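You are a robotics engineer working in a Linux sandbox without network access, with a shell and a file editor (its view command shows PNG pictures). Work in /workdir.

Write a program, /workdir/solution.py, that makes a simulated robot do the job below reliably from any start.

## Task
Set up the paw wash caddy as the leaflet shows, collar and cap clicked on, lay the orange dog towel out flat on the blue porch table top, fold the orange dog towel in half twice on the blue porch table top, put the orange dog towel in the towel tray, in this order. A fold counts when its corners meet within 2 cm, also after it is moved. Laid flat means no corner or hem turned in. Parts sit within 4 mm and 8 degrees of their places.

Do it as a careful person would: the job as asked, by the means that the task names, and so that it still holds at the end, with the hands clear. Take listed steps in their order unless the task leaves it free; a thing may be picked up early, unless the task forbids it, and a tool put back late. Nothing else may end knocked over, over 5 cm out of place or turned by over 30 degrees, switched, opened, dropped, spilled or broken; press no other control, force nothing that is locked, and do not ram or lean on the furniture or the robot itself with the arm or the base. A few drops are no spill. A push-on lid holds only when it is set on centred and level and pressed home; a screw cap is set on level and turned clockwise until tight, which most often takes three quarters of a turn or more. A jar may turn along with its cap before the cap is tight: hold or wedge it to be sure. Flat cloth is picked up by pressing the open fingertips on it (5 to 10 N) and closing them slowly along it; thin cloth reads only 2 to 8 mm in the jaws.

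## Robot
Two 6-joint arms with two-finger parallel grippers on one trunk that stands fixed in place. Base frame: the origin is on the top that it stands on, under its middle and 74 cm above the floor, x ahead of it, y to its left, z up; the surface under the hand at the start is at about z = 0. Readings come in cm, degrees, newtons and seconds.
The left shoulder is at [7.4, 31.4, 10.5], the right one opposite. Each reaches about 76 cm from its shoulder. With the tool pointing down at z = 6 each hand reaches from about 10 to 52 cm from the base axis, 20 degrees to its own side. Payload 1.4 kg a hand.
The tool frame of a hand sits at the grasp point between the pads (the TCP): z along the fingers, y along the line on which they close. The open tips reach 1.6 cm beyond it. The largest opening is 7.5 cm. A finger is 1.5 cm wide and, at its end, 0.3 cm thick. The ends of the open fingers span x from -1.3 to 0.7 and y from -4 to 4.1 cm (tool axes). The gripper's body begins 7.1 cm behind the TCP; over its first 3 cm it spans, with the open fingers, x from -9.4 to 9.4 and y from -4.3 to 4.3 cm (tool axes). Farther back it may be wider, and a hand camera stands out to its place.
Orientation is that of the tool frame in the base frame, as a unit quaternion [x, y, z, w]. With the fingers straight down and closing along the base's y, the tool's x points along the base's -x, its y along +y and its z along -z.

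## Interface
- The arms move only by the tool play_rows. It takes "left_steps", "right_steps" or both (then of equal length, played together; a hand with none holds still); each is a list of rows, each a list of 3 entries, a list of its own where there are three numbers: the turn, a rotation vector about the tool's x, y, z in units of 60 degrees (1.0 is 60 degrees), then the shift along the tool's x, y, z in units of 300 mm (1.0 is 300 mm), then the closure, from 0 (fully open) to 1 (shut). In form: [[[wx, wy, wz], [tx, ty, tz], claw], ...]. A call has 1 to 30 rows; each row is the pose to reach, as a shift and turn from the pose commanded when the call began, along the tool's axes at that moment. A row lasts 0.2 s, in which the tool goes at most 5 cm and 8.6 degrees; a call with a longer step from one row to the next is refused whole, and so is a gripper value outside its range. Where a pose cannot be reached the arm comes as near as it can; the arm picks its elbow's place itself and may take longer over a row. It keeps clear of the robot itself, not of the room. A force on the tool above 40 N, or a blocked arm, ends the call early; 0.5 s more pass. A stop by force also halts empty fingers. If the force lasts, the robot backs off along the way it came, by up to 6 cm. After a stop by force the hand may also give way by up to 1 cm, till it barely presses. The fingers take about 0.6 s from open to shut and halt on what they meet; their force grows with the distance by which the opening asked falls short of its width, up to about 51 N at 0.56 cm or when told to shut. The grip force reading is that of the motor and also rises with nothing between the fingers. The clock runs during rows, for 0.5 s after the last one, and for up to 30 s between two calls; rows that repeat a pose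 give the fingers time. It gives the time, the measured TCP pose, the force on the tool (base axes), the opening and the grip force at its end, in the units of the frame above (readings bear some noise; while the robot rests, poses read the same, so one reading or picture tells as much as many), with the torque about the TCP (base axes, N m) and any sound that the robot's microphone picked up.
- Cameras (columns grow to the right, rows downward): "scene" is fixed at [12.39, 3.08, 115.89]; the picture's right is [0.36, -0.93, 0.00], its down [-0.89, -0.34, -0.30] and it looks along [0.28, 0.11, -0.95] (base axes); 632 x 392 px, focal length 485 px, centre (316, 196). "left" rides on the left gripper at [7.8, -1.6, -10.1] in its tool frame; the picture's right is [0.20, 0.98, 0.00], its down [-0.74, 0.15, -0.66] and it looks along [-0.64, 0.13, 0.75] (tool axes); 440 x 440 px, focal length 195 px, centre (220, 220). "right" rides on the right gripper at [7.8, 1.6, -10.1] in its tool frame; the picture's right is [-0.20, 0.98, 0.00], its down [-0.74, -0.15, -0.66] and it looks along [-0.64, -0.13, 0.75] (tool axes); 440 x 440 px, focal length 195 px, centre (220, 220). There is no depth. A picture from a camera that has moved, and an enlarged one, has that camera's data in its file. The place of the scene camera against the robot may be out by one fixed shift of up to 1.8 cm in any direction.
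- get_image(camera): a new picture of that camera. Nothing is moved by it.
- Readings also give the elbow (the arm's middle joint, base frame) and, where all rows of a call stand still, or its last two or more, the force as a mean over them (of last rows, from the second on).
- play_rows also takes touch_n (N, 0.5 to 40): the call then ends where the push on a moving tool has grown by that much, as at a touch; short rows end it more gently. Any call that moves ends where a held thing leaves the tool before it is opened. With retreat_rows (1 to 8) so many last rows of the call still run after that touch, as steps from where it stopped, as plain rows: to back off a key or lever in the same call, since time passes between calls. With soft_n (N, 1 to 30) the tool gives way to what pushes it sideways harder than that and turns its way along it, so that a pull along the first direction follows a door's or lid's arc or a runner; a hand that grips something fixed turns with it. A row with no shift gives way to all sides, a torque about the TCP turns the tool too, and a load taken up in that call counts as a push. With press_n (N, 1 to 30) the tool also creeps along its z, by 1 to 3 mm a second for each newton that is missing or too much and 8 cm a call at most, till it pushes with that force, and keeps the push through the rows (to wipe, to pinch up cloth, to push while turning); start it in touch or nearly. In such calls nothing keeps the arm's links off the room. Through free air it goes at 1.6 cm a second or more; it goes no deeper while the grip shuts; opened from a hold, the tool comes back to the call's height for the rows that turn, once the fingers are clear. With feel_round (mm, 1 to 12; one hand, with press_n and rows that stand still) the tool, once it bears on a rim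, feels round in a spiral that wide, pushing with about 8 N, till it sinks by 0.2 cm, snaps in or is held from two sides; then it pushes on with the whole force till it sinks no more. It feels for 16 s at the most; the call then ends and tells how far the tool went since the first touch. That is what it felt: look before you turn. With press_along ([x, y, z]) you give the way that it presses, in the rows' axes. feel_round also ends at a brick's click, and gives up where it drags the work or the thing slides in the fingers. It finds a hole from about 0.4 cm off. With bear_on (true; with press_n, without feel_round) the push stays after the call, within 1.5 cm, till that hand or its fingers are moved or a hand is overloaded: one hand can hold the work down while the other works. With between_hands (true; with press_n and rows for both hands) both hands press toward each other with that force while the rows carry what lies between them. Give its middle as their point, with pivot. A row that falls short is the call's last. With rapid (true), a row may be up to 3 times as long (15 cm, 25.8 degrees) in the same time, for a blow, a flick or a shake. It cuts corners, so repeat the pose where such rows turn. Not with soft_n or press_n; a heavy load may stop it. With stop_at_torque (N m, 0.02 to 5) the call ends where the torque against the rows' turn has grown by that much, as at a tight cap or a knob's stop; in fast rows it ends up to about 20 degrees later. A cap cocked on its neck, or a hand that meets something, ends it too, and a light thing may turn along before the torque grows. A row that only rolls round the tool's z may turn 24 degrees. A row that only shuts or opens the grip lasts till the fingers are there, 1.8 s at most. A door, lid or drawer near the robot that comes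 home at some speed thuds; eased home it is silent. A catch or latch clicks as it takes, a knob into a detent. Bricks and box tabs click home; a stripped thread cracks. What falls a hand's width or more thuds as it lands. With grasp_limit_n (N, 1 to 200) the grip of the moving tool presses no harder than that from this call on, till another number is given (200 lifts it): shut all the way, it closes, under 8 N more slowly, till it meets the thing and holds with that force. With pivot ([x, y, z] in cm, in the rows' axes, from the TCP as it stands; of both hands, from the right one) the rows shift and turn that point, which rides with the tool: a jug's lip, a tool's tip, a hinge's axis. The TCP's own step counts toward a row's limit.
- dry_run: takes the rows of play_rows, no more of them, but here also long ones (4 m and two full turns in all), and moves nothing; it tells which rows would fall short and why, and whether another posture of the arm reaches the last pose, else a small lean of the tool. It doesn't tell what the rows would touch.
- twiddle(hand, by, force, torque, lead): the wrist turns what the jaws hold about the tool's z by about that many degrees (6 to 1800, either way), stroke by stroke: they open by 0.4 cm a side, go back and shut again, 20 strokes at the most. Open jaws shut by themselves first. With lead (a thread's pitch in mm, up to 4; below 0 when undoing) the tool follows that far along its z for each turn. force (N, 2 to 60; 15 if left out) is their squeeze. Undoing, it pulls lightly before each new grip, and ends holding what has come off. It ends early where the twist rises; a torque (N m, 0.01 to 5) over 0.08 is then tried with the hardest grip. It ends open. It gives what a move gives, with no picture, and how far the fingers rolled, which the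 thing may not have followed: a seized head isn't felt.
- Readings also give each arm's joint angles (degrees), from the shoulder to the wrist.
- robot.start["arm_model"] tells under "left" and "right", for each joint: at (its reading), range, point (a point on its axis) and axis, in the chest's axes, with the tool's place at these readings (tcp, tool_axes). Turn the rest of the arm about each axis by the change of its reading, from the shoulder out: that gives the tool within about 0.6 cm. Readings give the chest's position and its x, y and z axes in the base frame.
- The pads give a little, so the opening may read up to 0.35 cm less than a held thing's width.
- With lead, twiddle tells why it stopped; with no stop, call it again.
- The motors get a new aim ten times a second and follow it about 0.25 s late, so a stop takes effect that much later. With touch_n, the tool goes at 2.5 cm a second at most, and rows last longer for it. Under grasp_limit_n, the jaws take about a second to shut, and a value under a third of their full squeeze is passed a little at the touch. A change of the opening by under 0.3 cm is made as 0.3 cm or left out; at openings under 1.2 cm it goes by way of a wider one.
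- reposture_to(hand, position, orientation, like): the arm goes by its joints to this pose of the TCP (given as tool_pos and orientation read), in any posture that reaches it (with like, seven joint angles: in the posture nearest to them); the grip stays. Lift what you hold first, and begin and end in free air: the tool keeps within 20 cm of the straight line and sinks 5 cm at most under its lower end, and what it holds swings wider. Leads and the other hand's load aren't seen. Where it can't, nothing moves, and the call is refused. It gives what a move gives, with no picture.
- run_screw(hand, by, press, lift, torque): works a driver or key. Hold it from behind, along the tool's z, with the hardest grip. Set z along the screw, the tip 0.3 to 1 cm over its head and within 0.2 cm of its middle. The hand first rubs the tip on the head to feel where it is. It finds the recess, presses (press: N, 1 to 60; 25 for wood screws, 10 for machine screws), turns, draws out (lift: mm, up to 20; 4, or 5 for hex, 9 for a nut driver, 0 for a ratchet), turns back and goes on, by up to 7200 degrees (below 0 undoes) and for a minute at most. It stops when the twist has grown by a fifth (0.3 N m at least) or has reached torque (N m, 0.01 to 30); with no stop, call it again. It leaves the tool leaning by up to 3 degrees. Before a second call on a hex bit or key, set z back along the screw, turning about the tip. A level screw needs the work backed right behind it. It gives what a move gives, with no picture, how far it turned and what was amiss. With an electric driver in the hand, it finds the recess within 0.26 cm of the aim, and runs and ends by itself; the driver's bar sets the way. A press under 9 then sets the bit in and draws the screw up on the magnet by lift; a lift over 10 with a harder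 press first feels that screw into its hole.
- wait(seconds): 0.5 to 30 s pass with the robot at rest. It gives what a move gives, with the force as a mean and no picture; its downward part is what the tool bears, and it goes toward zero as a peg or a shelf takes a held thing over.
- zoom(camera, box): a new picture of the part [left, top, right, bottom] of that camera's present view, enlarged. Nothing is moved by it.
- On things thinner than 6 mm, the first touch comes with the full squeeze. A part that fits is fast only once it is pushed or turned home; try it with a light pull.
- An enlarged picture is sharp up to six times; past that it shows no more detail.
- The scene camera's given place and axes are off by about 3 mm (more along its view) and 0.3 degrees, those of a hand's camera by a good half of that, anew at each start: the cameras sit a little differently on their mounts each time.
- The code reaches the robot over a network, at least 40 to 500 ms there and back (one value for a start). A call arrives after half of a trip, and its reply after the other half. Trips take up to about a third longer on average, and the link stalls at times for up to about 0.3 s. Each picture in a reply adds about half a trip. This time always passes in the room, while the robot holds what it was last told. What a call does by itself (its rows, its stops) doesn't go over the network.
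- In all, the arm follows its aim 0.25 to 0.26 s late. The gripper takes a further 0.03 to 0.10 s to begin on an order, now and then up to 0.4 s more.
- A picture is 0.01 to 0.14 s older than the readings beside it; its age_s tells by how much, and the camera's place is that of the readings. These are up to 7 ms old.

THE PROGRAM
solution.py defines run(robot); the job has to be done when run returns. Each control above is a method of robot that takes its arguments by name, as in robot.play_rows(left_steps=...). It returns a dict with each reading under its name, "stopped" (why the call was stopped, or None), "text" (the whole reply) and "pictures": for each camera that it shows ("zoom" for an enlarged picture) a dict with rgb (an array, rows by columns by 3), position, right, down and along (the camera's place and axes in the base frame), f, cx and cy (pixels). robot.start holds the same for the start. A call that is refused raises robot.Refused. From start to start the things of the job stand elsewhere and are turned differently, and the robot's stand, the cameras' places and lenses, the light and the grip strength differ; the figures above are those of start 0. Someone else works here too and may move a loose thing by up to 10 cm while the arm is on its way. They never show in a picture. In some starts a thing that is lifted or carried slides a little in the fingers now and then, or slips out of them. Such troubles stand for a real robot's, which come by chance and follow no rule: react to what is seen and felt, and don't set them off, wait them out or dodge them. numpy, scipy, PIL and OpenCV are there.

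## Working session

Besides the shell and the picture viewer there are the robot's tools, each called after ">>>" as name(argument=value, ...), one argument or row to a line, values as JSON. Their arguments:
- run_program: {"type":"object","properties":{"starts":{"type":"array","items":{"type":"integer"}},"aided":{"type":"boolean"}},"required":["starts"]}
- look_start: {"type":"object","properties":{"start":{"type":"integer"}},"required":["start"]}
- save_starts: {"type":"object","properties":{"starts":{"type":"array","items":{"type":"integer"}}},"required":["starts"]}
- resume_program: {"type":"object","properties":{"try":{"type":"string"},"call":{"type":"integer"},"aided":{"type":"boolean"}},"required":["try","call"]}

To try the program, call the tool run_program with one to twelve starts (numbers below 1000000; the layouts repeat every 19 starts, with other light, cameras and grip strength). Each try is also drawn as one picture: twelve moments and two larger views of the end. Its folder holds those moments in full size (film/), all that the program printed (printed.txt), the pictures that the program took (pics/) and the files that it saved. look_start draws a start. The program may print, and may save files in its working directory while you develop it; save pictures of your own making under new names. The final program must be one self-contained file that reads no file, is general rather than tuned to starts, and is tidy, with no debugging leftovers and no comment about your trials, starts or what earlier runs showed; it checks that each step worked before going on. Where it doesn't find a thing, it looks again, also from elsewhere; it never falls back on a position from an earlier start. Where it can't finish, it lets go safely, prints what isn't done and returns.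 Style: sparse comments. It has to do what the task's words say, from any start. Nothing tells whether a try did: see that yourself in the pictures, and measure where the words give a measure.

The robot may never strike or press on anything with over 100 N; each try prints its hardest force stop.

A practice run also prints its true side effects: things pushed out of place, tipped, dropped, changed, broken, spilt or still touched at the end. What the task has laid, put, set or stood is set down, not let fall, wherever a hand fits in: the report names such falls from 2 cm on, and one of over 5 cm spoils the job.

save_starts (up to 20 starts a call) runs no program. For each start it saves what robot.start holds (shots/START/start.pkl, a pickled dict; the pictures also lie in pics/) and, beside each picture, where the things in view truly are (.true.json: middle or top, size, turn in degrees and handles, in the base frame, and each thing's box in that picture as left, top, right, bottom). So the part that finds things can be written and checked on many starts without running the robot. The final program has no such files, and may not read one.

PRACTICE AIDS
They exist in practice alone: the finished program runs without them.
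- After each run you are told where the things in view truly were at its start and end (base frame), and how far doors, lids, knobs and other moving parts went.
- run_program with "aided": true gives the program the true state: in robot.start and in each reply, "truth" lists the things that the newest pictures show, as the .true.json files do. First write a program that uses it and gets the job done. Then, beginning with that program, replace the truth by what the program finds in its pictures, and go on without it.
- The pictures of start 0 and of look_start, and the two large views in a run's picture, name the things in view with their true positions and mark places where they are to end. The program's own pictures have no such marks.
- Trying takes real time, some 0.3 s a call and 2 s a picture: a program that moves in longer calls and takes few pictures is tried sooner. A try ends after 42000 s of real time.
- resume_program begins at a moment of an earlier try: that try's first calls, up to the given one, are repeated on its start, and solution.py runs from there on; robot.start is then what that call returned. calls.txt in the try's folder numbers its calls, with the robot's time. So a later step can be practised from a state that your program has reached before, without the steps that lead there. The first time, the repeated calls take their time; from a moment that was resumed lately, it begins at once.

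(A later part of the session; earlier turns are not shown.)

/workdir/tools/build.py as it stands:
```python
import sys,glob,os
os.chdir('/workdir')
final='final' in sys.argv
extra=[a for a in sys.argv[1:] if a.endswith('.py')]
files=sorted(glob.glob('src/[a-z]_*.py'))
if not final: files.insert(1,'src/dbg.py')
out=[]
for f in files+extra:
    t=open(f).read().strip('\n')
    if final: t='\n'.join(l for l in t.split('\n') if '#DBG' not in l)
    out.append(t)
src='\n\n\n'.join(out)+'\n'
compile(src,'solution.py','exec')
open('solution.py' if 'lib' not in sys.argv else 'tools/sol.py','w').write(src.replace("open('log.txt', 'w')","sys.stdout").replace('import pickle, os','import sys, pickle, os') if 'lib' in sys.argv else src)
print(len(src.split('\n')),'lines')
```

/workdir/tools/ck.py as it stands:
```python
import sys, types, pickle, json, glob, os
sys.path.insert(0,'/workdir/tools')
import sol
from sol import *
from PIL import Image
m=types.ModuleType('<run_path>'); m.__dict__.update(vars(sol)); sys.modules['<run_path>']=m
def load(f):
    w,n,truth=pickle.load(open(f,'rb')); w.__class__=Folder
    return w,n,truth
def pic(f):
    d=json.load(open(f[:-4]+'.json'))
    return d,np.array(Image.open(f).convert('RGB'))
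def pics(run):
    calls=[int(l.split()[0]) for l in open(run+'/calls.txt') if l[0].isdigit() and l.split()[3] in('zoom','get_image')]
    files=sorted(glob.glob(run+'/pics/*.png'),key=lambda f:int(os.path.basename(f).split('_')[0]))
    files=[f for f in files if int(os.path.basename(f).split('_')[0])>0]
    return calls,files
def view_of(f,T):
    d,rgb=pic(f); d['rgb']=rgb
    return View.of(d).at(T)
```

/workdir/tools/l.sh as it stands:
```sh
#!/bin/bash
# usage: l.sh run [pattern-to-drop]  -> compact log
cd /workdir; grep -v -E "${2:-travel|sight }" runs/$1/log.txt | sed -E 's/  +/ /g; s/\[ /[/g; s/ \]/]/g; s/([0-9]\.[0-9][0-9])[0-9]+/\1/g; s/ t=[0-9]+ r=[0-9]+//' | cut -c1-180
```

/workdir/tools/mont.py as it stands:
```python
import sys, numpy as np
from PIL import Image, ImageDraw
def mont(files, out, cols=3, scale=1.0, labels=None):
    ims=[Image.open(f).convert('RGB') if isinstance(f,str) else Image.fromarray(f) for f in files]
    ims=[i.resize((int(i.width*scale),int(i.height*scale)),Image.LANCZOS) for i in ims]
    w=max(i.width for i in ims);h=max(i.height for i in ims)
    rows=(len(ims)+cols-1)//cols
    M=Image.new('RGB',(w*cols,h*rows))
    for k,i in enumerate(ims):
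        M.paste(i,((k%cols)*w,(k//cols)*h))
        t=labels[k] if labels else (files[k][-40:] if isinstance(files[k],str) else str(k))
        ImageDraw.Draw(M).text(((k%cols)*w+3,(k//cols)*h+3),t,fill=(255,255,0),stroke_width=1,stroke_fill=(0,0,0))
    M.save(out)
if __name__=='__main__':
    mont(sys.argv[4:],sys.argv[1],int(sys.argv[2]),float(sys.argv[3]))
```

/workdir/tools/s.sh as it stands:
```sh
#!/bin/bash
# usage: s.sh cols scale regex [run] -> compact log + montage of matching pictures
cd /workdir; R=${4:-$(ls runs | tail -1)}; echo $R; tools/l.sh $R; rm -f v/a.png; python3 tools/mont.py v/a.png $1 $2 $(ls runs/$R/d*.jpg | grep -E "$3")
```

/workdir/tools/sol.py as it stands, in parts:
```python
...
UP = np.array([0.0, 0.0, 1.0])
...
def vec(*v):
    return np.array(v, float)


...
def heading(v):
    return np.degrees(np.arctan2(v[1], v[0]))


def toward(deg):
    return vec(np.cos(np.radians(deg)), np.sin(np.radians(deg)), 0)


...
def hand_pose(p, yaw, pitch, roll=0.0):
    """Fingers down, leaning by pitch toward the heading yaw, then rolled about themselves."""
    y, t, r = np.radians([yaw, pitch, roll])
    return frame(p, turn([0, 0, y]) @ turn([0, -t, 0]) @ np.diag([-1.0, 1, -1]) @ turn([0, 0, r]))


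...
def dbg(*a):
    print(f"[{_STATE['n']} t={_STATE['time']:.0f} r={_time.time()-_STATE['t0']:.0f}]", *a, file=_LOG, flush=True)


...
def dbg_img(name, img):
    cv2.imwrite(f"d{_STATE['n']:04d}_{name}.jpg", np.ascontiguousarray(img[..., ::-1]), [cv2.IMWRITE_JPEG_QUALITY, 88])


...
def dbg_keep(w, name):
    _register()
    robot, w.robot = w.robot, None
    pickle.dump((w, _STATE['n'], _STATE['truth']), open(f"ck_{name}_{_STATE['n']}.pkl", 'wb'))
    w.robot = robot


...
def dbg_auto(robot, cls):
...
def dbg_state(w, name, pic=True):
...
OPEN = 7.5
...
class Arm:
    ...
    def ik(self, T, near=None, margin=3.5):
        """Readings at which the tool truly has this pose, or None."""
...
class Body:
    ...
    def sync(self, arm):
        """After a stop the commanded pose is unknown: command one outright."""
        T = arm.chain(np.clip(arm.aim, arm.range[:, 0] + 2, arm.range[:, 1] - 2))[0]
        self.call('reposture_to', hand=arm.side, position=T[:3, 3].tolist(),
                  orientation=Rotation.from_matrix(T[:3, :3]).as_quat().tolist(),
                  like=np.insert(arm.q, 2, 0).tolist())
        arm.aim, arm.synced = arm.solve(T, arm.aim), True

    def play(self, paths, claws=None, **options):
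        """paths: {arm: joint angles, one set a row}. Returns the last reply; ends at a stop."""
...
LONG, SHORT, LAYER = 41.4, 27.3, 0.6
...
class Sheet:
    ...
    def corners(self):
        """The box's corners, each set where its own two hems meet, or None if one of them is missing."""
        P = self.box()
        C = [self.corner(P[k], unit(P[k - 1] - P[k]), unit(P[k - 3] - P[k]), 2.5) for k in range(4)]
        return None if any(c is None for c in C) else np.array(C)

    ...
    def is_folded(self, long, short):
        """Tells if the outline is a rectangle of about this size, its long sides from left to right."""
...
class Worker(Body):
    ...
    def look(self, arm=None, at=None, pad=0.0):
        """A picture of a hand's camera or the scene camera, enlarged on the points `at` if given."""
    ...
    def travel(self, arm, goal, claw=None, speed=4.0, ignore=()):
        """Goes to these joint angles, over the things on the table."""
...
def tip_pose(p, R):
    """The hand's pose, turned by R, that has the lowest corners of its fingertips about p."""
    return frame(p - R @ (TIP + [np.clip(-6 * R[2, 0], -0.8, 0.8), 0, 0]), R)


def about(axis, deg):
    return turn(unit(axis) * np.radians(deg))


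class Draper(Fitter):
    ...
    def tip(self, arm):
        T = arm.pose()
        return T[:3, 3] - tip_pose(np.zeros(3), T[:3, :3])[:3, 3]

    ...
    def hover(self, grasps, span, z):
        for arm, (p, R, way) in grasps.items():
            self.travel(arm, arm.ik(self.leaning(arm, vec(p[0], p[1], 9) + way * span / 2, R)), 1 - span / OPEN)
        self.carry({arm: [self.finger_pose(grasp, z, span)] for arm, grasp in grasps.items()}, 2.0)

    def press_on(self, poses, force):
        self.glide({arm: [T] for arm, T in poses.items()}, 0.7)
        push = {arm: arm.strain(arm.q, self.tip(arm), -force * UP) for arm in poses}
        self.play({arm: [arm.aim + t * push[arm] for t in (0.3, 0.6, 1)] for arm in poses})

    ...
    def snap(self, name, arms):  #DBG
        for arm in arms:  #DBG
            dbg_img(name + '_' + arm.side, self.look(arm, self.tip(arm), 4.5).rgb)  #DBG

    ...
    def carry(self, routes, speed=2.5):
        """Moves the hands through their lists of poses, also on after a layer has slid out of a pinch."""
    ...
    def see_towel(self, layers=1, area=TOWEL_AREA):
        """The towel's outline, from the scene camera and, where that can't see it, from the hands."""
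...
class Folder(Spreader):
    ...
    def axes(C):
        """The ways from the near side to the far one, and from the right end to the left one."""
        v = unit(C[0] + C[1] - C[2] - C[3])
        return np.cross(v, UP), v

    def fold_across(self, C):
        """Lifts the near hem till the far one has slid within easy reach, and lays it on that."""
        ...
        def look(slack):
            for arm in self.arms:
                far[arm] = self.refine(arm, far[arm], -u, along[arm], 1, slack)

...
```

```bash
cd /workdir && cat > /tmp/exp.py <<'E'
STAGGER=0.0
def ridge_turn(h,tilt):
    return about(np.cross(toward(h),UP),tilt)@hand_pose(np.zeros(3),h-90,0)[:3,:3]
def side(w,name):
    dbg_img('side_'+name,w.look(w.left).rgb); dbg('tip',w.tip(w.right),w.right.opening); dbg_state(w,name)
def lay(w,goal,h,tilt,name):
    arm=w.right; t=toward(h); R=ridge_turn(h,tilt)
    w.carry({arm:[tip_pose(goal+d*t+z*UP,R) for d,z in((22,18.5),(16,14))]},1.5); side(w,name+'1')
    w.carry({arm:[tip_pose(goal+d*t+z*UP,R) for d,z in((9,8),(3,3.5),(0,1.8))]},1.5); side(w,name+'2')
    w.play({arm:[arm.aim]*4},{arm:1-np.linspace(1.5,4,4)/OPEN})
    w.carry({arm:[tip_pose(goal+d*t+z*UP,R) for d,z in((-2,4),(-4,9))]},1.5); side(w,name+'3')
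def run(robot):
    w=dbg_auto(robot,Folder); arm=w.right
    s=w.see_towel(); w.fold_across(s.corners())
    s=w.see_towel(2); dbg_state(w,'half'); dbg_keep(w,'half'); s.is_folded(LONG,SHORT/2)
    C=s.corners(); u,v=w.axes(C); h=heading(v); p=C.mean(0)
    w.travel(w.left,w.left.ik(hand_pose(vec(19,19,17),-45,35)))
    R=ridge_turn(h,0); SP=6
    w.hover({arm:(p+SP/2*v,R,-v)},SP,4)
    w.press_on({arm:tip_pose(p+0.9*UP,R)},8); dbg('pressed',p,w.tip(arm)-p,arm.force); dbg_state(w,'pressed')
    if w.play({arm:[arm.aim]*10},{arm:np.linspace(1-SP/OPEN,1,9)[1:]})['stopped']: w.sync(arm)
    w.play({arm:[arm.q+t*(arm.aim-arm.q) for t in(.5,0,0)]},{arm:1})
    w.snap('shut',[arm]); side(w,'pleat')
    w.carry({arm:[tip_pose(p+z*UP,ridge_turn(h,t)) for z,t in((4,0),(12,15))]},2); side(w,'up12')
    w.carry({arm:[tip_pose(p+z*UP,ridge_turn(h,t)) for z,t in((23,40),)]},2); side(w,'up23')
    goal=p-11*v
    w.carry({arm:[tip_pose(goal+25*v+22*UP,ridge_turn(90,45))]},2); side(w,'hang')
    lay(w,goal,h,45,'quarter')
    s=w.see_towel(4); dbg_state(w,'quarter'); dbg_keep(w,'quarter'); s.is_folded(LONG/2,SHORT/2)
E
python3 tools/build.py /tmp/exp.py
```

```text
2526 lines
```

>>> resume_program(
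  try="043_start46",
  call=349,
  aided=true,
)

```text
start 46: the program ran to its end; ended at 568 s after 69 calls; force stops 0; side effects: none; picture: runs/044_start46/film.png
truly, at the start (base frame, cm): paw washer middle [29.6, 36.6, 4.1], turned 116.0 degrees; paw soap middle [26.7, 13.5, 5.0], turned -80.0 degrees; paw balm stick middle [53.1, 17.7, 3.8], turned 39.0 degrees; mud brush middle [54.9, 43.9, 3.5], turned 88.0 degrees; bristle liner middle [32.2, 25.1, 4.5], turned 146.0 degrees; splash collar middle [46.8, 47.0, 1.4], turned -30.0 degrees; balm cap middle [34.8, 51.2, 1.1], turned 0.0 degrees; orange dog towel middle [40.7, -4.8, 2.3], its own corners [[45.6, -6.3, 0.3], [50.5, 3.1, 0.3], [45.6, -3.2, 4.6], [35.5, -21.3, 1.9]], 26% lying open; blue porch table top top [57.5, 0.0, 0.0], turned -180.0 degrees; tray top [40.0, -35.0, 0.4], turned -90.0 degrees; towel tray middle [40.0, -35.0, 1.5], turned -90.0 degrees; paw wash caddy middle [50.0, 29.5, 1.5], turned -90.0 degrees
truly, at the end (base frame, cm): paw washer middle [53.1, 32.8, 4.6], turned 105.0 degrees; paw soap middle [54.1, 25.4, 5.5], turned -46.0 degrees; paw balm stick middle [45.8, 25.3, 4.3], turned 39.0 degrees; mud brush middle [45.2, 33.0, 4.0], turned 76.0 degrees; bristle liner middle [53.1, 32.9, 5.4], turned 162.0 degrees; splash collar middle [53.1, 32.8, 8.9], turned -19.0 degrees; balm cap middle [45.8, 25.3, 7.5], turned -43.0 degrees; orange dog towel middle [33.3, -3.5, 1.3], its own corners [[39.9, 7.0, 0.7], [40.8, 5.6, 1.8], [42.3, 2.2, 0.7], [39.8, 6.4, 0.3]], 28% lying open; blue porch table top top [57.5, 0.0, 0.0], turned -180.0 degrees; tray top [40.0, -35.0, 0.4], turned -90.0 degrees; towel tray middle [40.0, -35.0, 1.5], turned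 -90.0 degrees; paw wash caddy middle [50.0, 29.5, 1.5], turned -90.0 degrees
```

```bash
cd /workdir && tools/s.sh 4 0.6 'side_' && python3 tools/mont.py v/b.png 4 0.6 $(ls runs/044_start46/d*towel*.jpg)
```

```text
044_start46
[349] resumed 043_start46/ck_flat_349.pkl 0.0
[352] towel [[53.5, 18.2, 0.3], [26.5, 18.8, 0.3], [27.6, -22.7, 0.5], [53.6, -21.9, 0.3]] open 0.96 top 1.3
[356] corner left [26.29 19.37] [-0.29 0.16] tip [26.79 17.17 1.75]
[358] corner right [27.56 -22.16] [-0.43 -0.25] tip [27.75 -19.95 1.81]
[361] pressed [-0.07 -0.03 0.92 5.9] [-0.22 -0.09 0.92 9.8]
[362] shut [-0.35 0.3 0.35 0.29 43.7] [-0.37 -0.39 0.14 0.2 51.1]
[363] grip 0.27 0.18
[363] holds [2.33 2.43] [2.18 2.31]
[365] TOWEL shut [[53.9, 18.3, 0.3], [28.4, 18.8, 1.7], [29.7, -22.9, 0.2], [53.9, -21.9, 0.3]] top 1.9
[367] corner left [37.89 19.99] [0.11 0.25] tip [21.82 17.76 13.63]
[368] corner right [38.6 -21.41] [0.36 0.46] tip [22.63 -19.79 13.17]
[370] corner left [38. 20.24] [-0.01 0.19] tip [32.24 17.93 9.08]
[371] corner right [38.96 -20.94] [0.16 0.04] tip [33.77 -19.07 8.44]
[373] corner left [37.99 20.43] [-0.16 0.1] tip [35.53 18.31 3.81]
[374] corner right [39.12 -20.9] [-0.34 0.13] tip [37.68 -18.76 3.87]
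[375] placed [0.04 -0.08 -0.2] [-0.02 0.1 -0.18]
[377] TOWEL down [[38.1, 19.8, 0.3], [36.1, 19.3, 2.4], [38.5, -21.1, 1.0], [39.1, -20.9, 0.3]] top 2.4
[383] towel [[38.1, 19.8, 0.3], [37.6, 19.6, 1.4], [40.2, -20.5, 1.5], [39.9, -20.9, 0.5]] open 0.51 top 2.1
[384] TOWEL half [[38.1, 19.8, 0.3], [37.6, 19.6, 1.4], [40.2, -20.5, 1.5], [39.9, -20.9, 0.5]] top 2.1
[384] A-B [0.5 0.2] D-C [-0.3 -0.4]
[384] folded? [[24.0, 20.3], [37.6, 20.1], [40.0, -20.4], [26.8, -21.5]] [0.55 -0.12 -0.83 -0.44] 1.00 ledge 0.8
[389] pressed [32.09 -0.35 0.] [0. -0.12 0.52] [0.1 0.4 7.3]
[390] TOWEL pressed [[38.1, 19.8, 0.3], [37.6, 19.6, 1.4], [40.2, -20.5, 1.5], [39.9, -20.9, 0.5]] top 2.1
[394] tip [32.02 -0.54 0.68] 0.78
[395] TOWEL pleat [[38.4, 17.2, 0.3], [38.0, 16.9, 1.4], [40.6, -18.0, 1.7], [40.1, -18.6, 0.5]] top 4.6
[397] tip [31.96 -1.04 11.34] 0.77
[398] TOWEL up12 [[40.9, 10.0, 0.3], [40.5, 9.8, 1.3], [42.3, -11.7, 1.4], [41.9, -12.2, 0.5]] top 15.1
[400] tip [32.18 -0.78 22.09] 0.76
[401] TOWEL up23 [[40.9, 0.5, 3.8], [41.6, 2.1, 6.5], [41.9, -2.9, 5.8], [40.8, -0.6, 3.8]] top 25.1
[403] tip [31.19 13.16 21.21] 0.76
[404] TOWEL hang [[40.0, 13.5, 2.7], [41.0, 14.7, 5.5], [40.4, 9.5, 4.6], [39.7, 12.4, 2.6]] top 23.8
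[406] tip [31.9 4.5 12.99] 0.76
[407] TOWEL quarter1 [[40.0, 14.7, 0.7], [40.8, 13.6, 1.7], [41.8, 9.2, 0.7], [39.8, 14.0, 0.3]] top 15.6
[407] A-B [-0.8 1.1] D-C [-2. 4.8] B-C [-1. 4.4] A-D [0.2 0.7] max 5.79
[409] tip [32.87 -11.39 1.96] 0.76
[410] TOWEL quarter2 [[39.9, 7.0, 0.8], [40.8, 5.6, 1.8], [42.3, 2.2, 0.8], [39.8, 6.4, 0.3]] top 4.6
[410] A-B [-0.9 1.4] D-C [-2.5 4.2] B-C [-1.5 3.4] A-D [0.1 0.6] max 5.37
[413] tip [32.95 -15.22 8.8] 3.98
[414] TOWEL quarter3 [[39.9, 7.0, 0.7], [40.8, 5.6, 1.8], [42.3, 2.2, 0.7], [39.8, 6.4, 0.3]] top 3.5
[414] A-B [-0.9 1.4] D-C [-2.5 4.2] B-C [-1.5 3.4] A-D [0.1 0.6] max 5.37
[417] towel [[39.9, 7.0, 0.7], [40.8, 5.6, 1.8], [42.3, 2.2, 0.7], [39.8, 6.4, 0.3]] open 0.28 top 3.5
[418] TOWEL quarter [[39.9, 7.0, 0.7], [40.8, 5.6, 1.8], [42.3, 2.2, 0.7], [39.8, 6.4, 0.3]] top 3.5
[418] A-B [-0.9 1.4] D-C [-2.5 4.2] B-C [-1.5 3.4] A-D [0.1 0.6] max 5.37
[418] folded? [[27.5, 7.8], [40.5, 7.5], [37.8, -14.8], [24.9, -11.8]] [-0.99 -0.61 1.7 -0.38] 1.01 ledge 1.2
```

View /workdir/v/a.png

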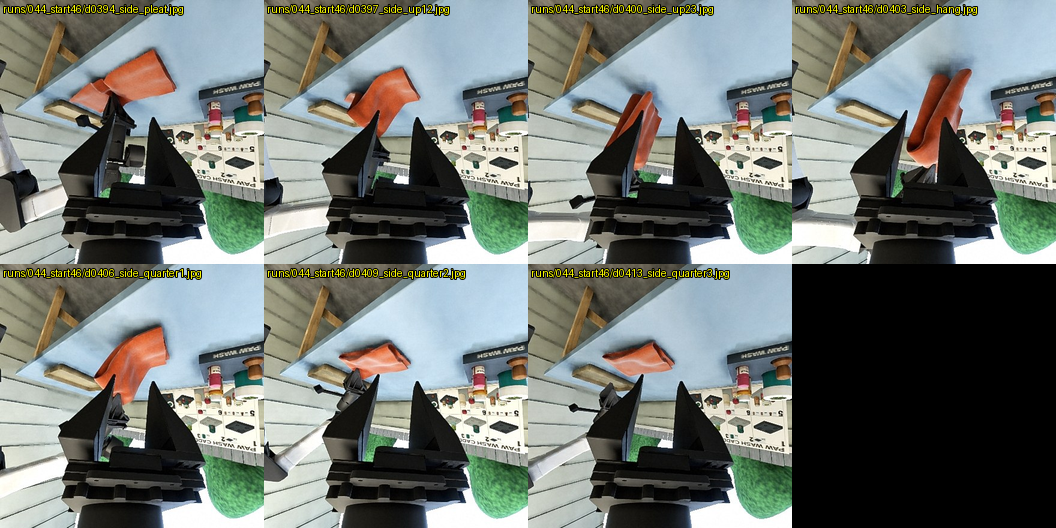

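View /workdir/v/b.png

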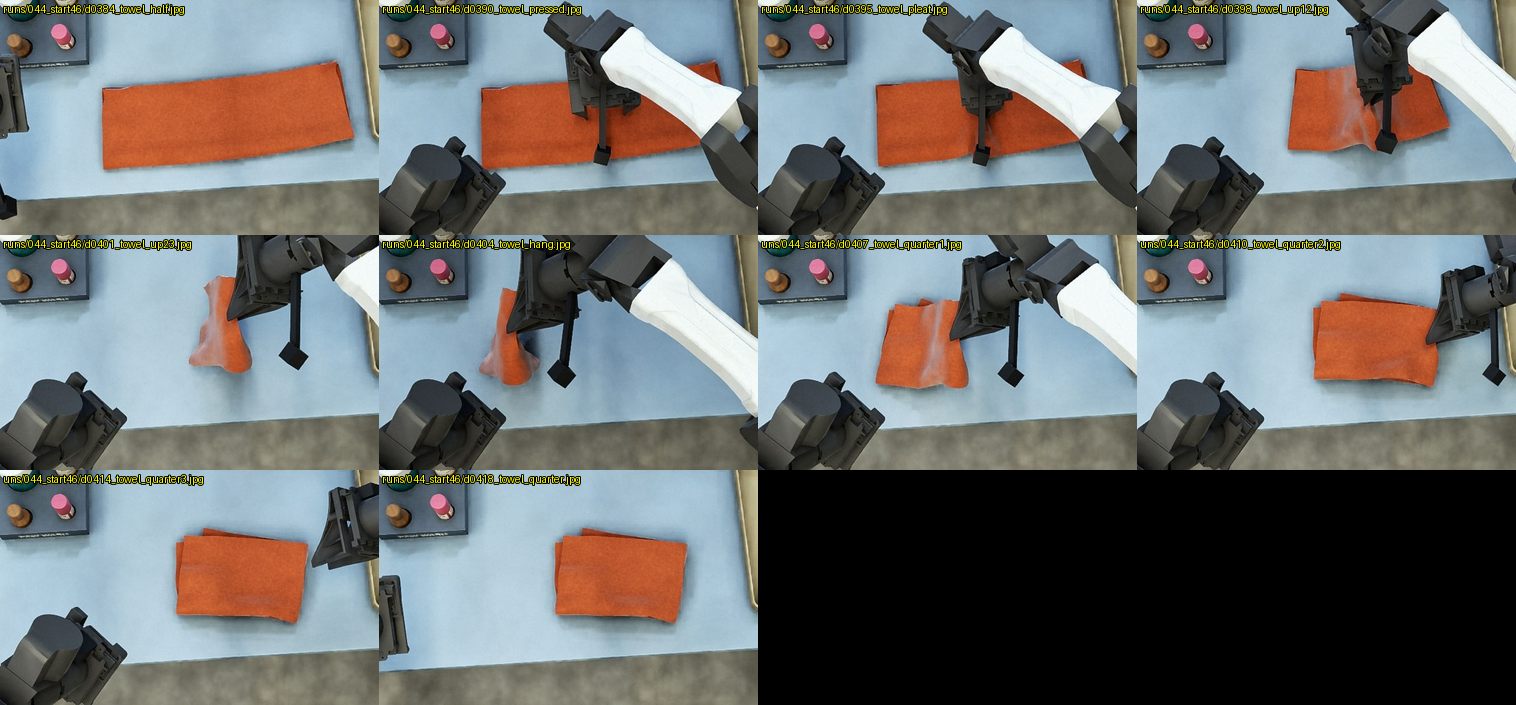

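```bash
cd /workdir && cat > /tmp/exp.py <<'E'
STAGGER=0.0
INSET=2.8
def ridge_turn(h,tilt):
    return about(np.cross(toward(h),UP),tilt)@hand_pose(np.zeros(3),h-90,0)[:3,:3]
def side(w,name):
    dbg_img('side_'+name,w.look(w.left).rgb); dbg('tip',w.tip(w.right),w.right.opening); dbg_state(w,name)
def lay(w,goal,h,tilt,name,skew=0):
    arm=w.right; t=toward(h+skew); R=ridge_turn(h,tilt)
    w.carry({arm:[tip_pose(goal+d*t+z*UP,R) for d,z in((23,20),(16,14))]},1.5); side(w,name+'1')
    w.carry({arm:[tip_pose(goal+d*t+z*UP,R) for d,z in((9,8),(3,3.5),(0,1.8))]},1.5); side(w,name+'2')
    w.play({arm:[arm.aim]*4},{arm:1-np.linspace(1.5,4,4)/OPEN})
    w.carry({arm:[tip_pose(goal+d*toward(h)+z*UP,R) for d,z in((-2,4),(-4,9))]},1.5); side(w,name+'3')
def run(robot):
    w=dbg_auto(robot,Folder); arm=w.right
    s=w.see_towel(); w.fold_across(s.corners())
    s=w.see_towel(2); dbg_state(w,'half'); dbg_keep(w,'half'); s.is_folded(LONG,SHORT/2)
    C=s.corners(); u,v=w.axes(C); h=heading(v); p=(C[1]+C[2])/2-INSET*u
    w.travel(w.left,w.left.ik(hand_pose(vec(19,19,17),-25,15)))
    R=ridge_turn(h,0); SP=6
    w.hover({arm:(p+SP/2*v,R,-v)},SP,4)
    w.press_on({arm:tip_pose(p+0.9*UP,R)},8); dbg('pressed',p,w.tip(arm)-p,arm.force); dbg_state(w,'pressed')
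    if w.play({arm:[arm.aim]*10},{arm:np.linspace(1-SP/OPEN,1,9)[1:]})['stopped']: w.sync(arm)
    w.play({arm:[arm.q+t*(arm.aim-arm.q) for t in(.5,0,0)]},{arm:1})
    w.snap('shut',[arm]); side(w,'pleat')
    w.carry({arm:[tip_pose(p+z*UP,ridge_turn(h,t)) for z,t in((4,0),(12,20))]},2); side(w,'up12')
    w.carry({arm:[tip_pose(p+z*UP,ridge_turn(h,t)) for z,t in((24,45),)]},2); side(w,'up23')
    goal=p-12*v+3*u
    w.carry({arm:[tip_pose(goal+26*toward(h+20)+23*UP,ridge_turn(h,45))]},2); side(w,'hang')
    lay(w,goal,h,45,'quarter',20)
    s=w.see_towel(4); dbg_state(w,'quarter'); dbg_keep(w,'quarter'); s.is_folded(LONG/2,SHORT/2)
E
python3 tools/build.py /tmp/exp.py
```

```text
2527 lines
```

>>> resume_program(
  try="043_start46",
  call=349,
  aided=true,
)

```text
start 46: the program ran to its end; ended at 559 s after 69 calls; force stops 0; side effects: none; picture: runs/045_start46/film.png
truly, at the start (base frame, cm): paw washer middle [29.6, 36.6, 4.1], turned 116.0 degrees; paw soap middle [26.7, 13.5, 5.0], turned -80.0 degrees; paw balm stick middle [53.1, 17.7, 3.8], turned 39.0 degrees; mud brush middle [54.9, 43.9, 3.5], turned 88.0 degrees; bristle liner middle [32.2, 25.1, 4.5], turned 146.0 degrees; splash collar middle [46.8, 47.0, 1.4], turned -30.0 degrees; balm cap middle [34.8, 51.2, 1.1], turned 0.0 degrees; orange dog towel middle [40.7, -4.8, 2.3], its own corners [[45.6, -6.3, 0.3], [50.5, 3.1, 0.3], [45.6, -3.2, 4.6], [35.5, -21.3, 1.9]], 26% lying open; blue porch table top top [57.5, 0.0, 0.0], turned -180.0 degrees; tray top [40.0, -35.0, 0.4], turned -90.0 degrees; towel tray middle [40.0, -35.0, 1.5], turned -90.0 degrees; paw wash caddy middle [50.0, 29.5, 1.5], turned -90.0 degrees
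truly, at the end (base frame, cm): paw washer middle [53.1, 32.8, 4.6], turned 105.0 degrees; paw soap middle [54.1, 25.4, 5.5], turned -46.0 degrees; paw balm stick middle [45.8, 25.3, 4.3], turned 39.0 degrees; mud brush middle [45.2, 33.0, 4.0], turned 76.0 degrees; bristle liner middle [53.1, 32.9, 5.4], turned 162.0 degrees; splash collar middle [53.1, 32.8, 8.9], turned -19.0 degrees; balm cap middle [45.8, 25.3, 7.5], turned -43.0 degrees; orange dog towel middle [35.9, -3.4, 1.4], its own corners [[42.6, 6.3, 0.3], [42.7, 6.2, 1.6], [42.7, -1.6, 0.3], [40.1, 0.6, 0.2]], 26% lying open; blue porch table top top [57.5, 0.0, 0.0], turned -180.0 degrees; tray top [40.0, -35.0, 0.4], turned -90.0 degrees; towel tray middle [40.0, -35.0, 1.5], turned -90.0 degrees; paw wash caddy middle [50.0, 29.5, 1.5], turned -90.0 degrees
```

```bash
cd /workdir; R=$(ls runs | tail -1); tools/l.sh $R | tail -n +18; python3 tools/mont.py v/a.png 4 0.6 $(ls runs/$R/d*side*.jpg);  python3 tools/mont.py v/b.png 4 0.6 $(ls runs/$R/d*towel*.jpg)
```

```text
[383] towel [[38.0, 20.0, 0.3], [37.6, 19.8, 1.5], [40.2, -20.3, 1.5], [40.0, -20.8, 0.4]] open 0.52 top 2.1
[384] TOWEL half [[38.0, 20.0, 0.3], [37.6, 19.8, 1.5], [40.2, -20.3, 1.5], [40.0, -20.8, 0.4]] top 2.1
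[384] A-B [0.4 0.2] D-C [-0.2 -0.5]
[384] folded? [[24.0, 20.3], [37.4, 20.3], [39.9, -20.2], [26.8, -21.4]] [0.41 -0.27 -0.77 -0.45] 1.00 ledge 0.9
[389] pressed [35.89 -0.12 0.] [-0.01 -0.22 0.58] [0.1 -0.1 7.6]
[390] TOWEL pressed [[38.0, 20.0, 0.3], [37.6, 19.8, 1.5], [40.2, -20.3, 1.5], [40.0, -20.8, 0.4]] top 2.1
[394] tip [35.75 -0.49 1.17] 0.87
[395] TOWEL pleat [[39.3, 17.9, 0.3], [38.9, 17.7, 1.5], [41.7, -17.9, 1.5], [41.3, -18.2, 0.5]] top 3.1
[397] tip [35.96 -0.78 11.01] 0.77
[398] TOWEL up12 [[40.5, 12.7, 0.3], [40.1, 12.5, 1.4], [43.7, -12.3, 1.6], [43.5, -12.5, 0.4]] top 12.9
[400] tip [36.21 -0.47 22.77] 0.76
[401] TOWEL up23 [[44.8, 1.8, 5.9], [44.1, 3.7, 7.3], [44.1, -3.7, 6.3], [43.9, -1.2, 5.4]] top 24.4
[403] tip [29.16 11.57 22.31] 0.76
[404] TOWEL hang [[37.9, 14.2, 5.3], [37.1, 16.1, 6.8], [37.6, 8.7, 5.8], [37.7, 12.1, 5.1]] top 23.8
[406] tip [33.31 2.38 12.76] 0.76
[407] TOWEL quarter1 [[37.3, 11.7, 0.3], [38.0, 15.3, 1.4], [38.9, 8.1, 0.3], [36.1, 9.7, 0.3]] top 14.3
[407] A-B [-0.7 -3.6] D-C [-2.8 1.6] B-C [-0.9 7.2] A-D [1.2 2.] max 7.26
[409] tip [39.52 -11.97 1.94] 0.76
[410] TOWEL quarter2 [[42.6, 6.3, 0.3], [42.7, 6.1, 1.6], [42.7, -1.6, 0.3], [40.1, 0.6, 0.2]] top 3.4
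[410] A-B [-0.1 0.2] D-C [-2.6 2.2] B-C [0. 7.7] A-D [2.5 5.7] max 7.9
[413] tip [39.8 -15.74 8.75] 3.98
[414] TOWEL quarter3 [[42.6, 6.3, 0.3], [42.7, 6.2, 1.6], [42.7, -1.6, 0.3], [40.1, 0.6, 0.2]] top 3.3
[414] A-B [-0.1 0.1] D-C [-2.6 2.2] B-C [0. 7.8] A-D [2.5 5.7] max 7.9
[417] towel [[42.6, 6.3, 0.3], [42.7, 6.2, 1.6], [42.7, -1.6, 0.3], [40.1, 0.6, 0.2]] open 0.26 top 3.3
[418] TOWEL quarter [[42.6, 6.3, 0.3], [42.7, 6.2, 1.6], [42.7, -1.6, 0.3], [40.1, 0.6, 0.2]] top 3.3
[418] A-B [-0.1 0.1] D-C [-2.6 2.2] B-C [0. 7.8] A-D [2.5 5.7] max 7.9
[418] folded? [[29.3, 8.1], [42.4, 6.6], [41.6, -13.7], [28.5, -12.4]] [-0.23 -0.42 -0.39 -0.47] 0.98 ledge 0.4
```

View /workdir/v/b.png

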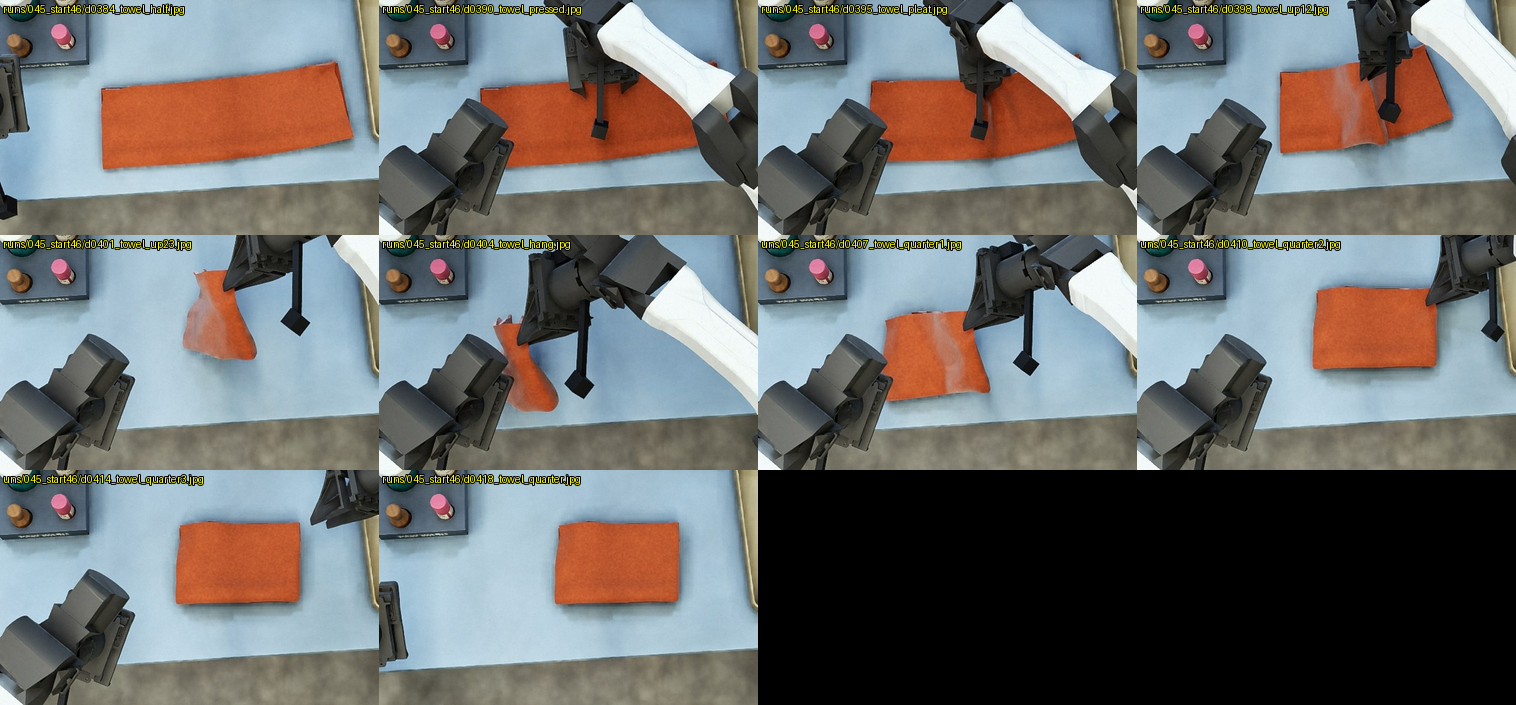

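```bash
cd /workdir && python3 tools/mont.py v/a.png 2 1.0 shots/0/pics/000_scene.png shots/5/pics/000_scene.png shots/7/pics/000_scene.png runs/045_start46/d0403_side_hang.jpg; ls runs/045_start46/film | head -3
```

```text
00_478s.png
01_478s.png
02_504s.png
```

View /workdir/v/a.png

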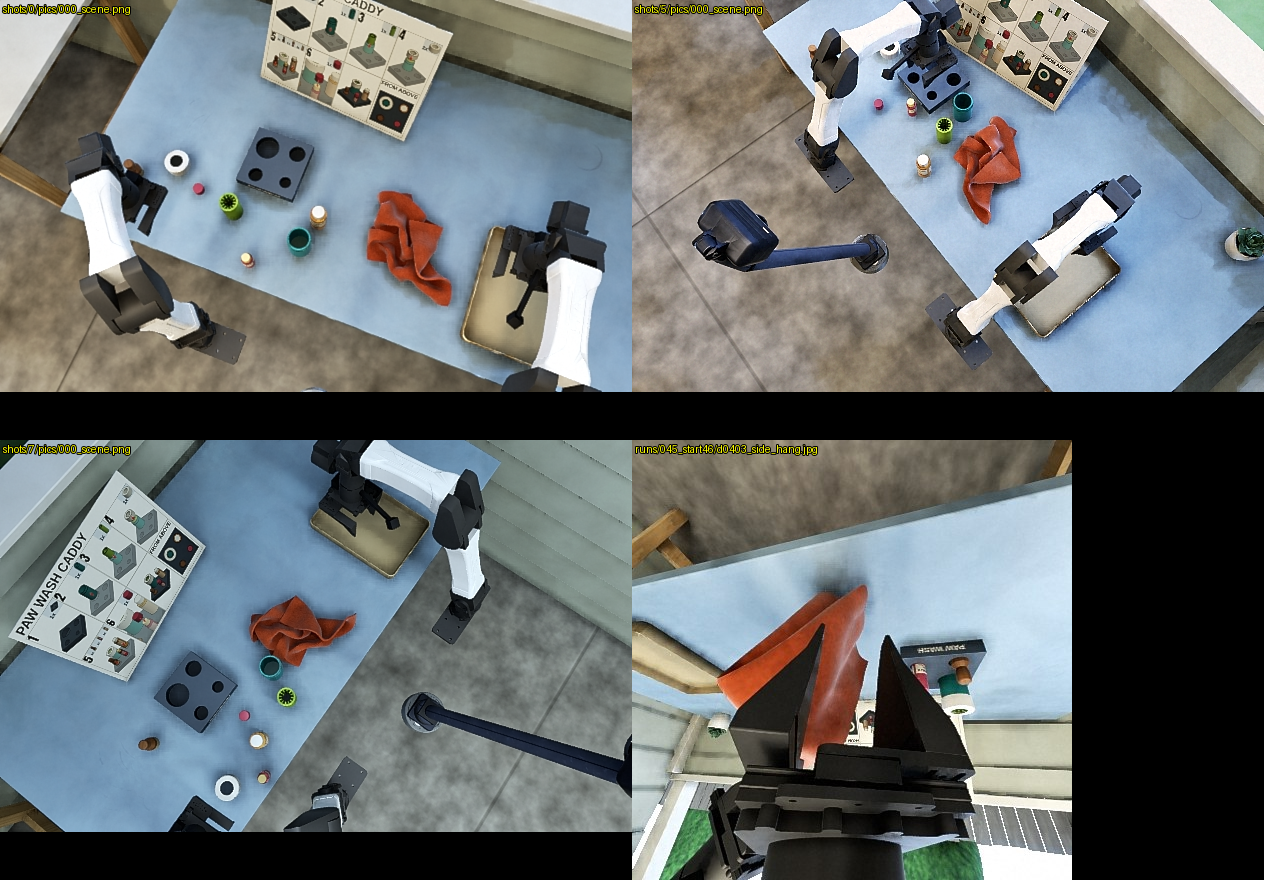

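View /workdir/runs/045_start46/film.png

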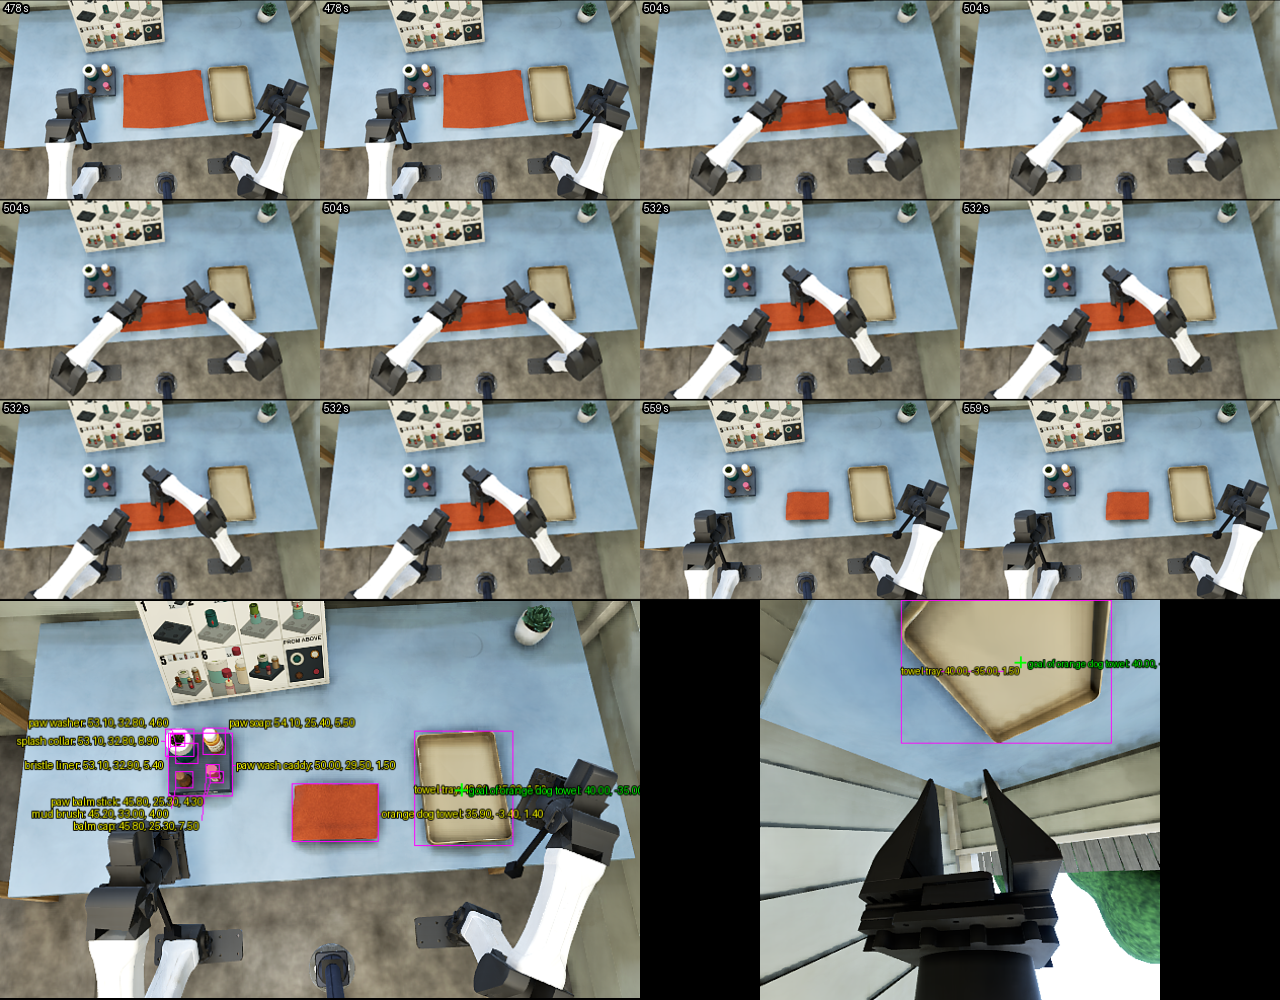

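```bash
cd /workdir && python3 - <<'E'
from PIL import Image
import glob
fs=sorted(glob.glob('runs/045_start46/d*side*.jpg'))[1:7]
W=Image.new('RGB',(3*520,2*520))
for i,f in enumerate(fs):
    im=Image.open(f).crop((60,40,320,300)).resize((520,520),Image.LANCZOS).rotate(180)
    W.paste(im,((i%3)*520,(i//3)*520))
W.save('v/a.png')
E
```

```text
(no output)
```

View /workdir/v/a.png

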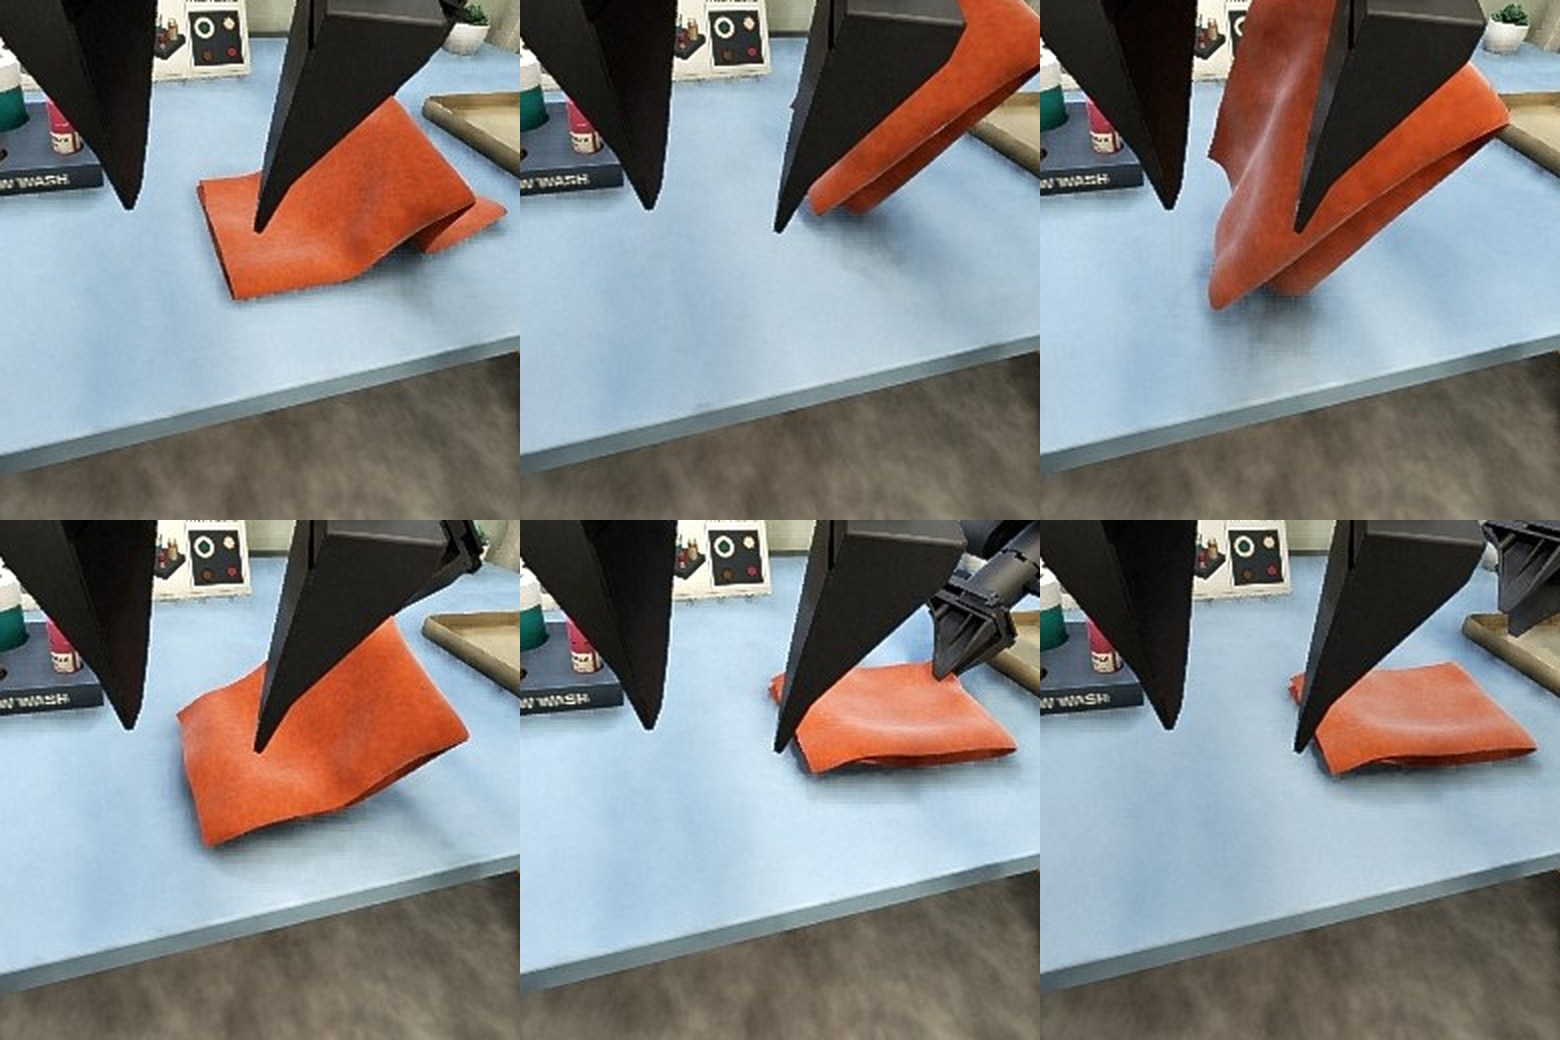

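```bash
cd /workdir && cat > /tmp/t5.py <<'E'
import sys; sys.path.insert(0,'/workdir/tools')
from ck import *
w=load('/workdir/runs/043_start46/ck_half_381.pkl')[0]
arm=w.right
def R_of(yaw,pitch,tilt):
    # tilt>0: fingers point to the hand's right (-y at yaw 0)
    return about(toward(yaw),-tilt)@hand_pose(np.zeros(3),yaw,pitch)[:3,:3]
print(R_of(0,0,30)[:,2])
for yaw in (0,20,35):
  print('yaw',yaw)
  for p in [(33,-33,24),(33,-32,18.5),(33,-19,16),(33,-13,11),(33,-7,6),(33,-1,3),(33,2,1.8),(33,2,0),(29,0,0)]:
    row=[]
    for pitch in (0,10,20,30,40):
      ok=[t for t in range(-40,70,5) if arm.ik(tip_pose(vec(*p),R_of(yaw,pitch,t)),margin=5) is not None]
      row.append((ok[0],ok[-1]) if ok else None)
    print('  ',p,row)
E
python3 /tmp/t5.py
```

```text
[ 0.   -0.5  -0.87]
yaw 0
   (33, -33, 24) [None, None, None, (-25, 65), (-40, 65)]
   (33, -32, 18.5) [None, None, (-35, 55), (-40, 65), (-40, 65)]
   (33, -19, 16) [(-40, -20), (-40, 5), (-40, 25), (-40, 40), (-40, 55)]
   (33, -13, 11) [(-40, 5), (-40, 15), (-40, 30), (-40, 40), (-40, 50)]
   (33, -7, 6) [(-40, 10), (-40, 20), (-40, 30), (-40, 40), (-40, 45)]
   (33, -1, 3) [(-40, 10), (-40, 15), (-40, 25), (-40, 30), (-40, 40)]
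   (33, 2, 1.8) [(-40, 5), (-40, 15), (-40, 20), (-40, 30), (-40, 35)]
   (33, 2, 0) [(-40, 10), (-40, 15), (-40, 25), (-40, 30), (-40, 35)]
   (29, 0, 0) [(-40, 15), (-40, 20), (-40, 25), (-40, 35), (-40, 40)]
yaw 20
   (33, -33, 24) [None, (45, 65), (15, 65), (-5, 65), (-20, 65)]
   (33, -32, 18.5) [None, (10, 65), (-10, 65), (-25, 65), (-40, 65)]
   (33, -19, 16) [None, (-35, 25), (-40, 55), (-40, 65), (-40, 65)]
   (33, -13, 11) [(-40, 10), (-40, 35), (-40, 50), (-40, 65), (-40, 65)]
   (33, -7, 6) [(-40, 20), (-40, 35), (-40, 50), (-40, 60), (-40, 65)]
   (33, -1, 3) [(-40, 15), (-40, 25), (-40, 40), (-40, 55), (-40, 65)]
   (33, 2, 1.8) [(-40, 10), (-40, 20), (-40, 35), (-40, 50), (-40, 65)]
   (33, 2, 0) [(-40, 15), (-40, 25), (-40, 40), (-40, 50), (-40, 65)]
   (29, 0, 0) [(-40, 20), (-40, 30), (-40, 40), (-40, 50), (-40, 65)]
yaw 35
   (33, -33, 24) [(45, 65), (25, 65), (15, 65), (5, 65), (-5, 65)]
   (33, -32, 18.5) [(20, 65), (10, 65), (-5, 65), (-10, 65), (-20, 65)]
   (33, -19, 16) [None, (-10, 65), (-35, 65), (-40, 65), (-40, 65)]
   (33, -13, 11) [(-20, 35), (-40, 60), (-40, 65), (-40, 65), (-40, 65)]
   (33, -7, 6) [(-40, 35), (-40, 55), (-40, 65), (-40, 65), (-40, 65)]
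   (33, -1, 3) [(-40, 25), (-40, 45), (-40, 60), (-40, 65), (-40, 65)]
   (33, 2, 1.8) [(-40, 15), (-40, 35), (-40, 55), (-40, 65), (-40, 65)]
   (33, 2, 0) [(-40, 20), (-40, 40), (-40, 60), (-40, 65), (-40, 65)]
   (29, 0, 0) [(-40, 30), (-40, 45), (-40, 60), (-40, 65), (-40, 65)]
```

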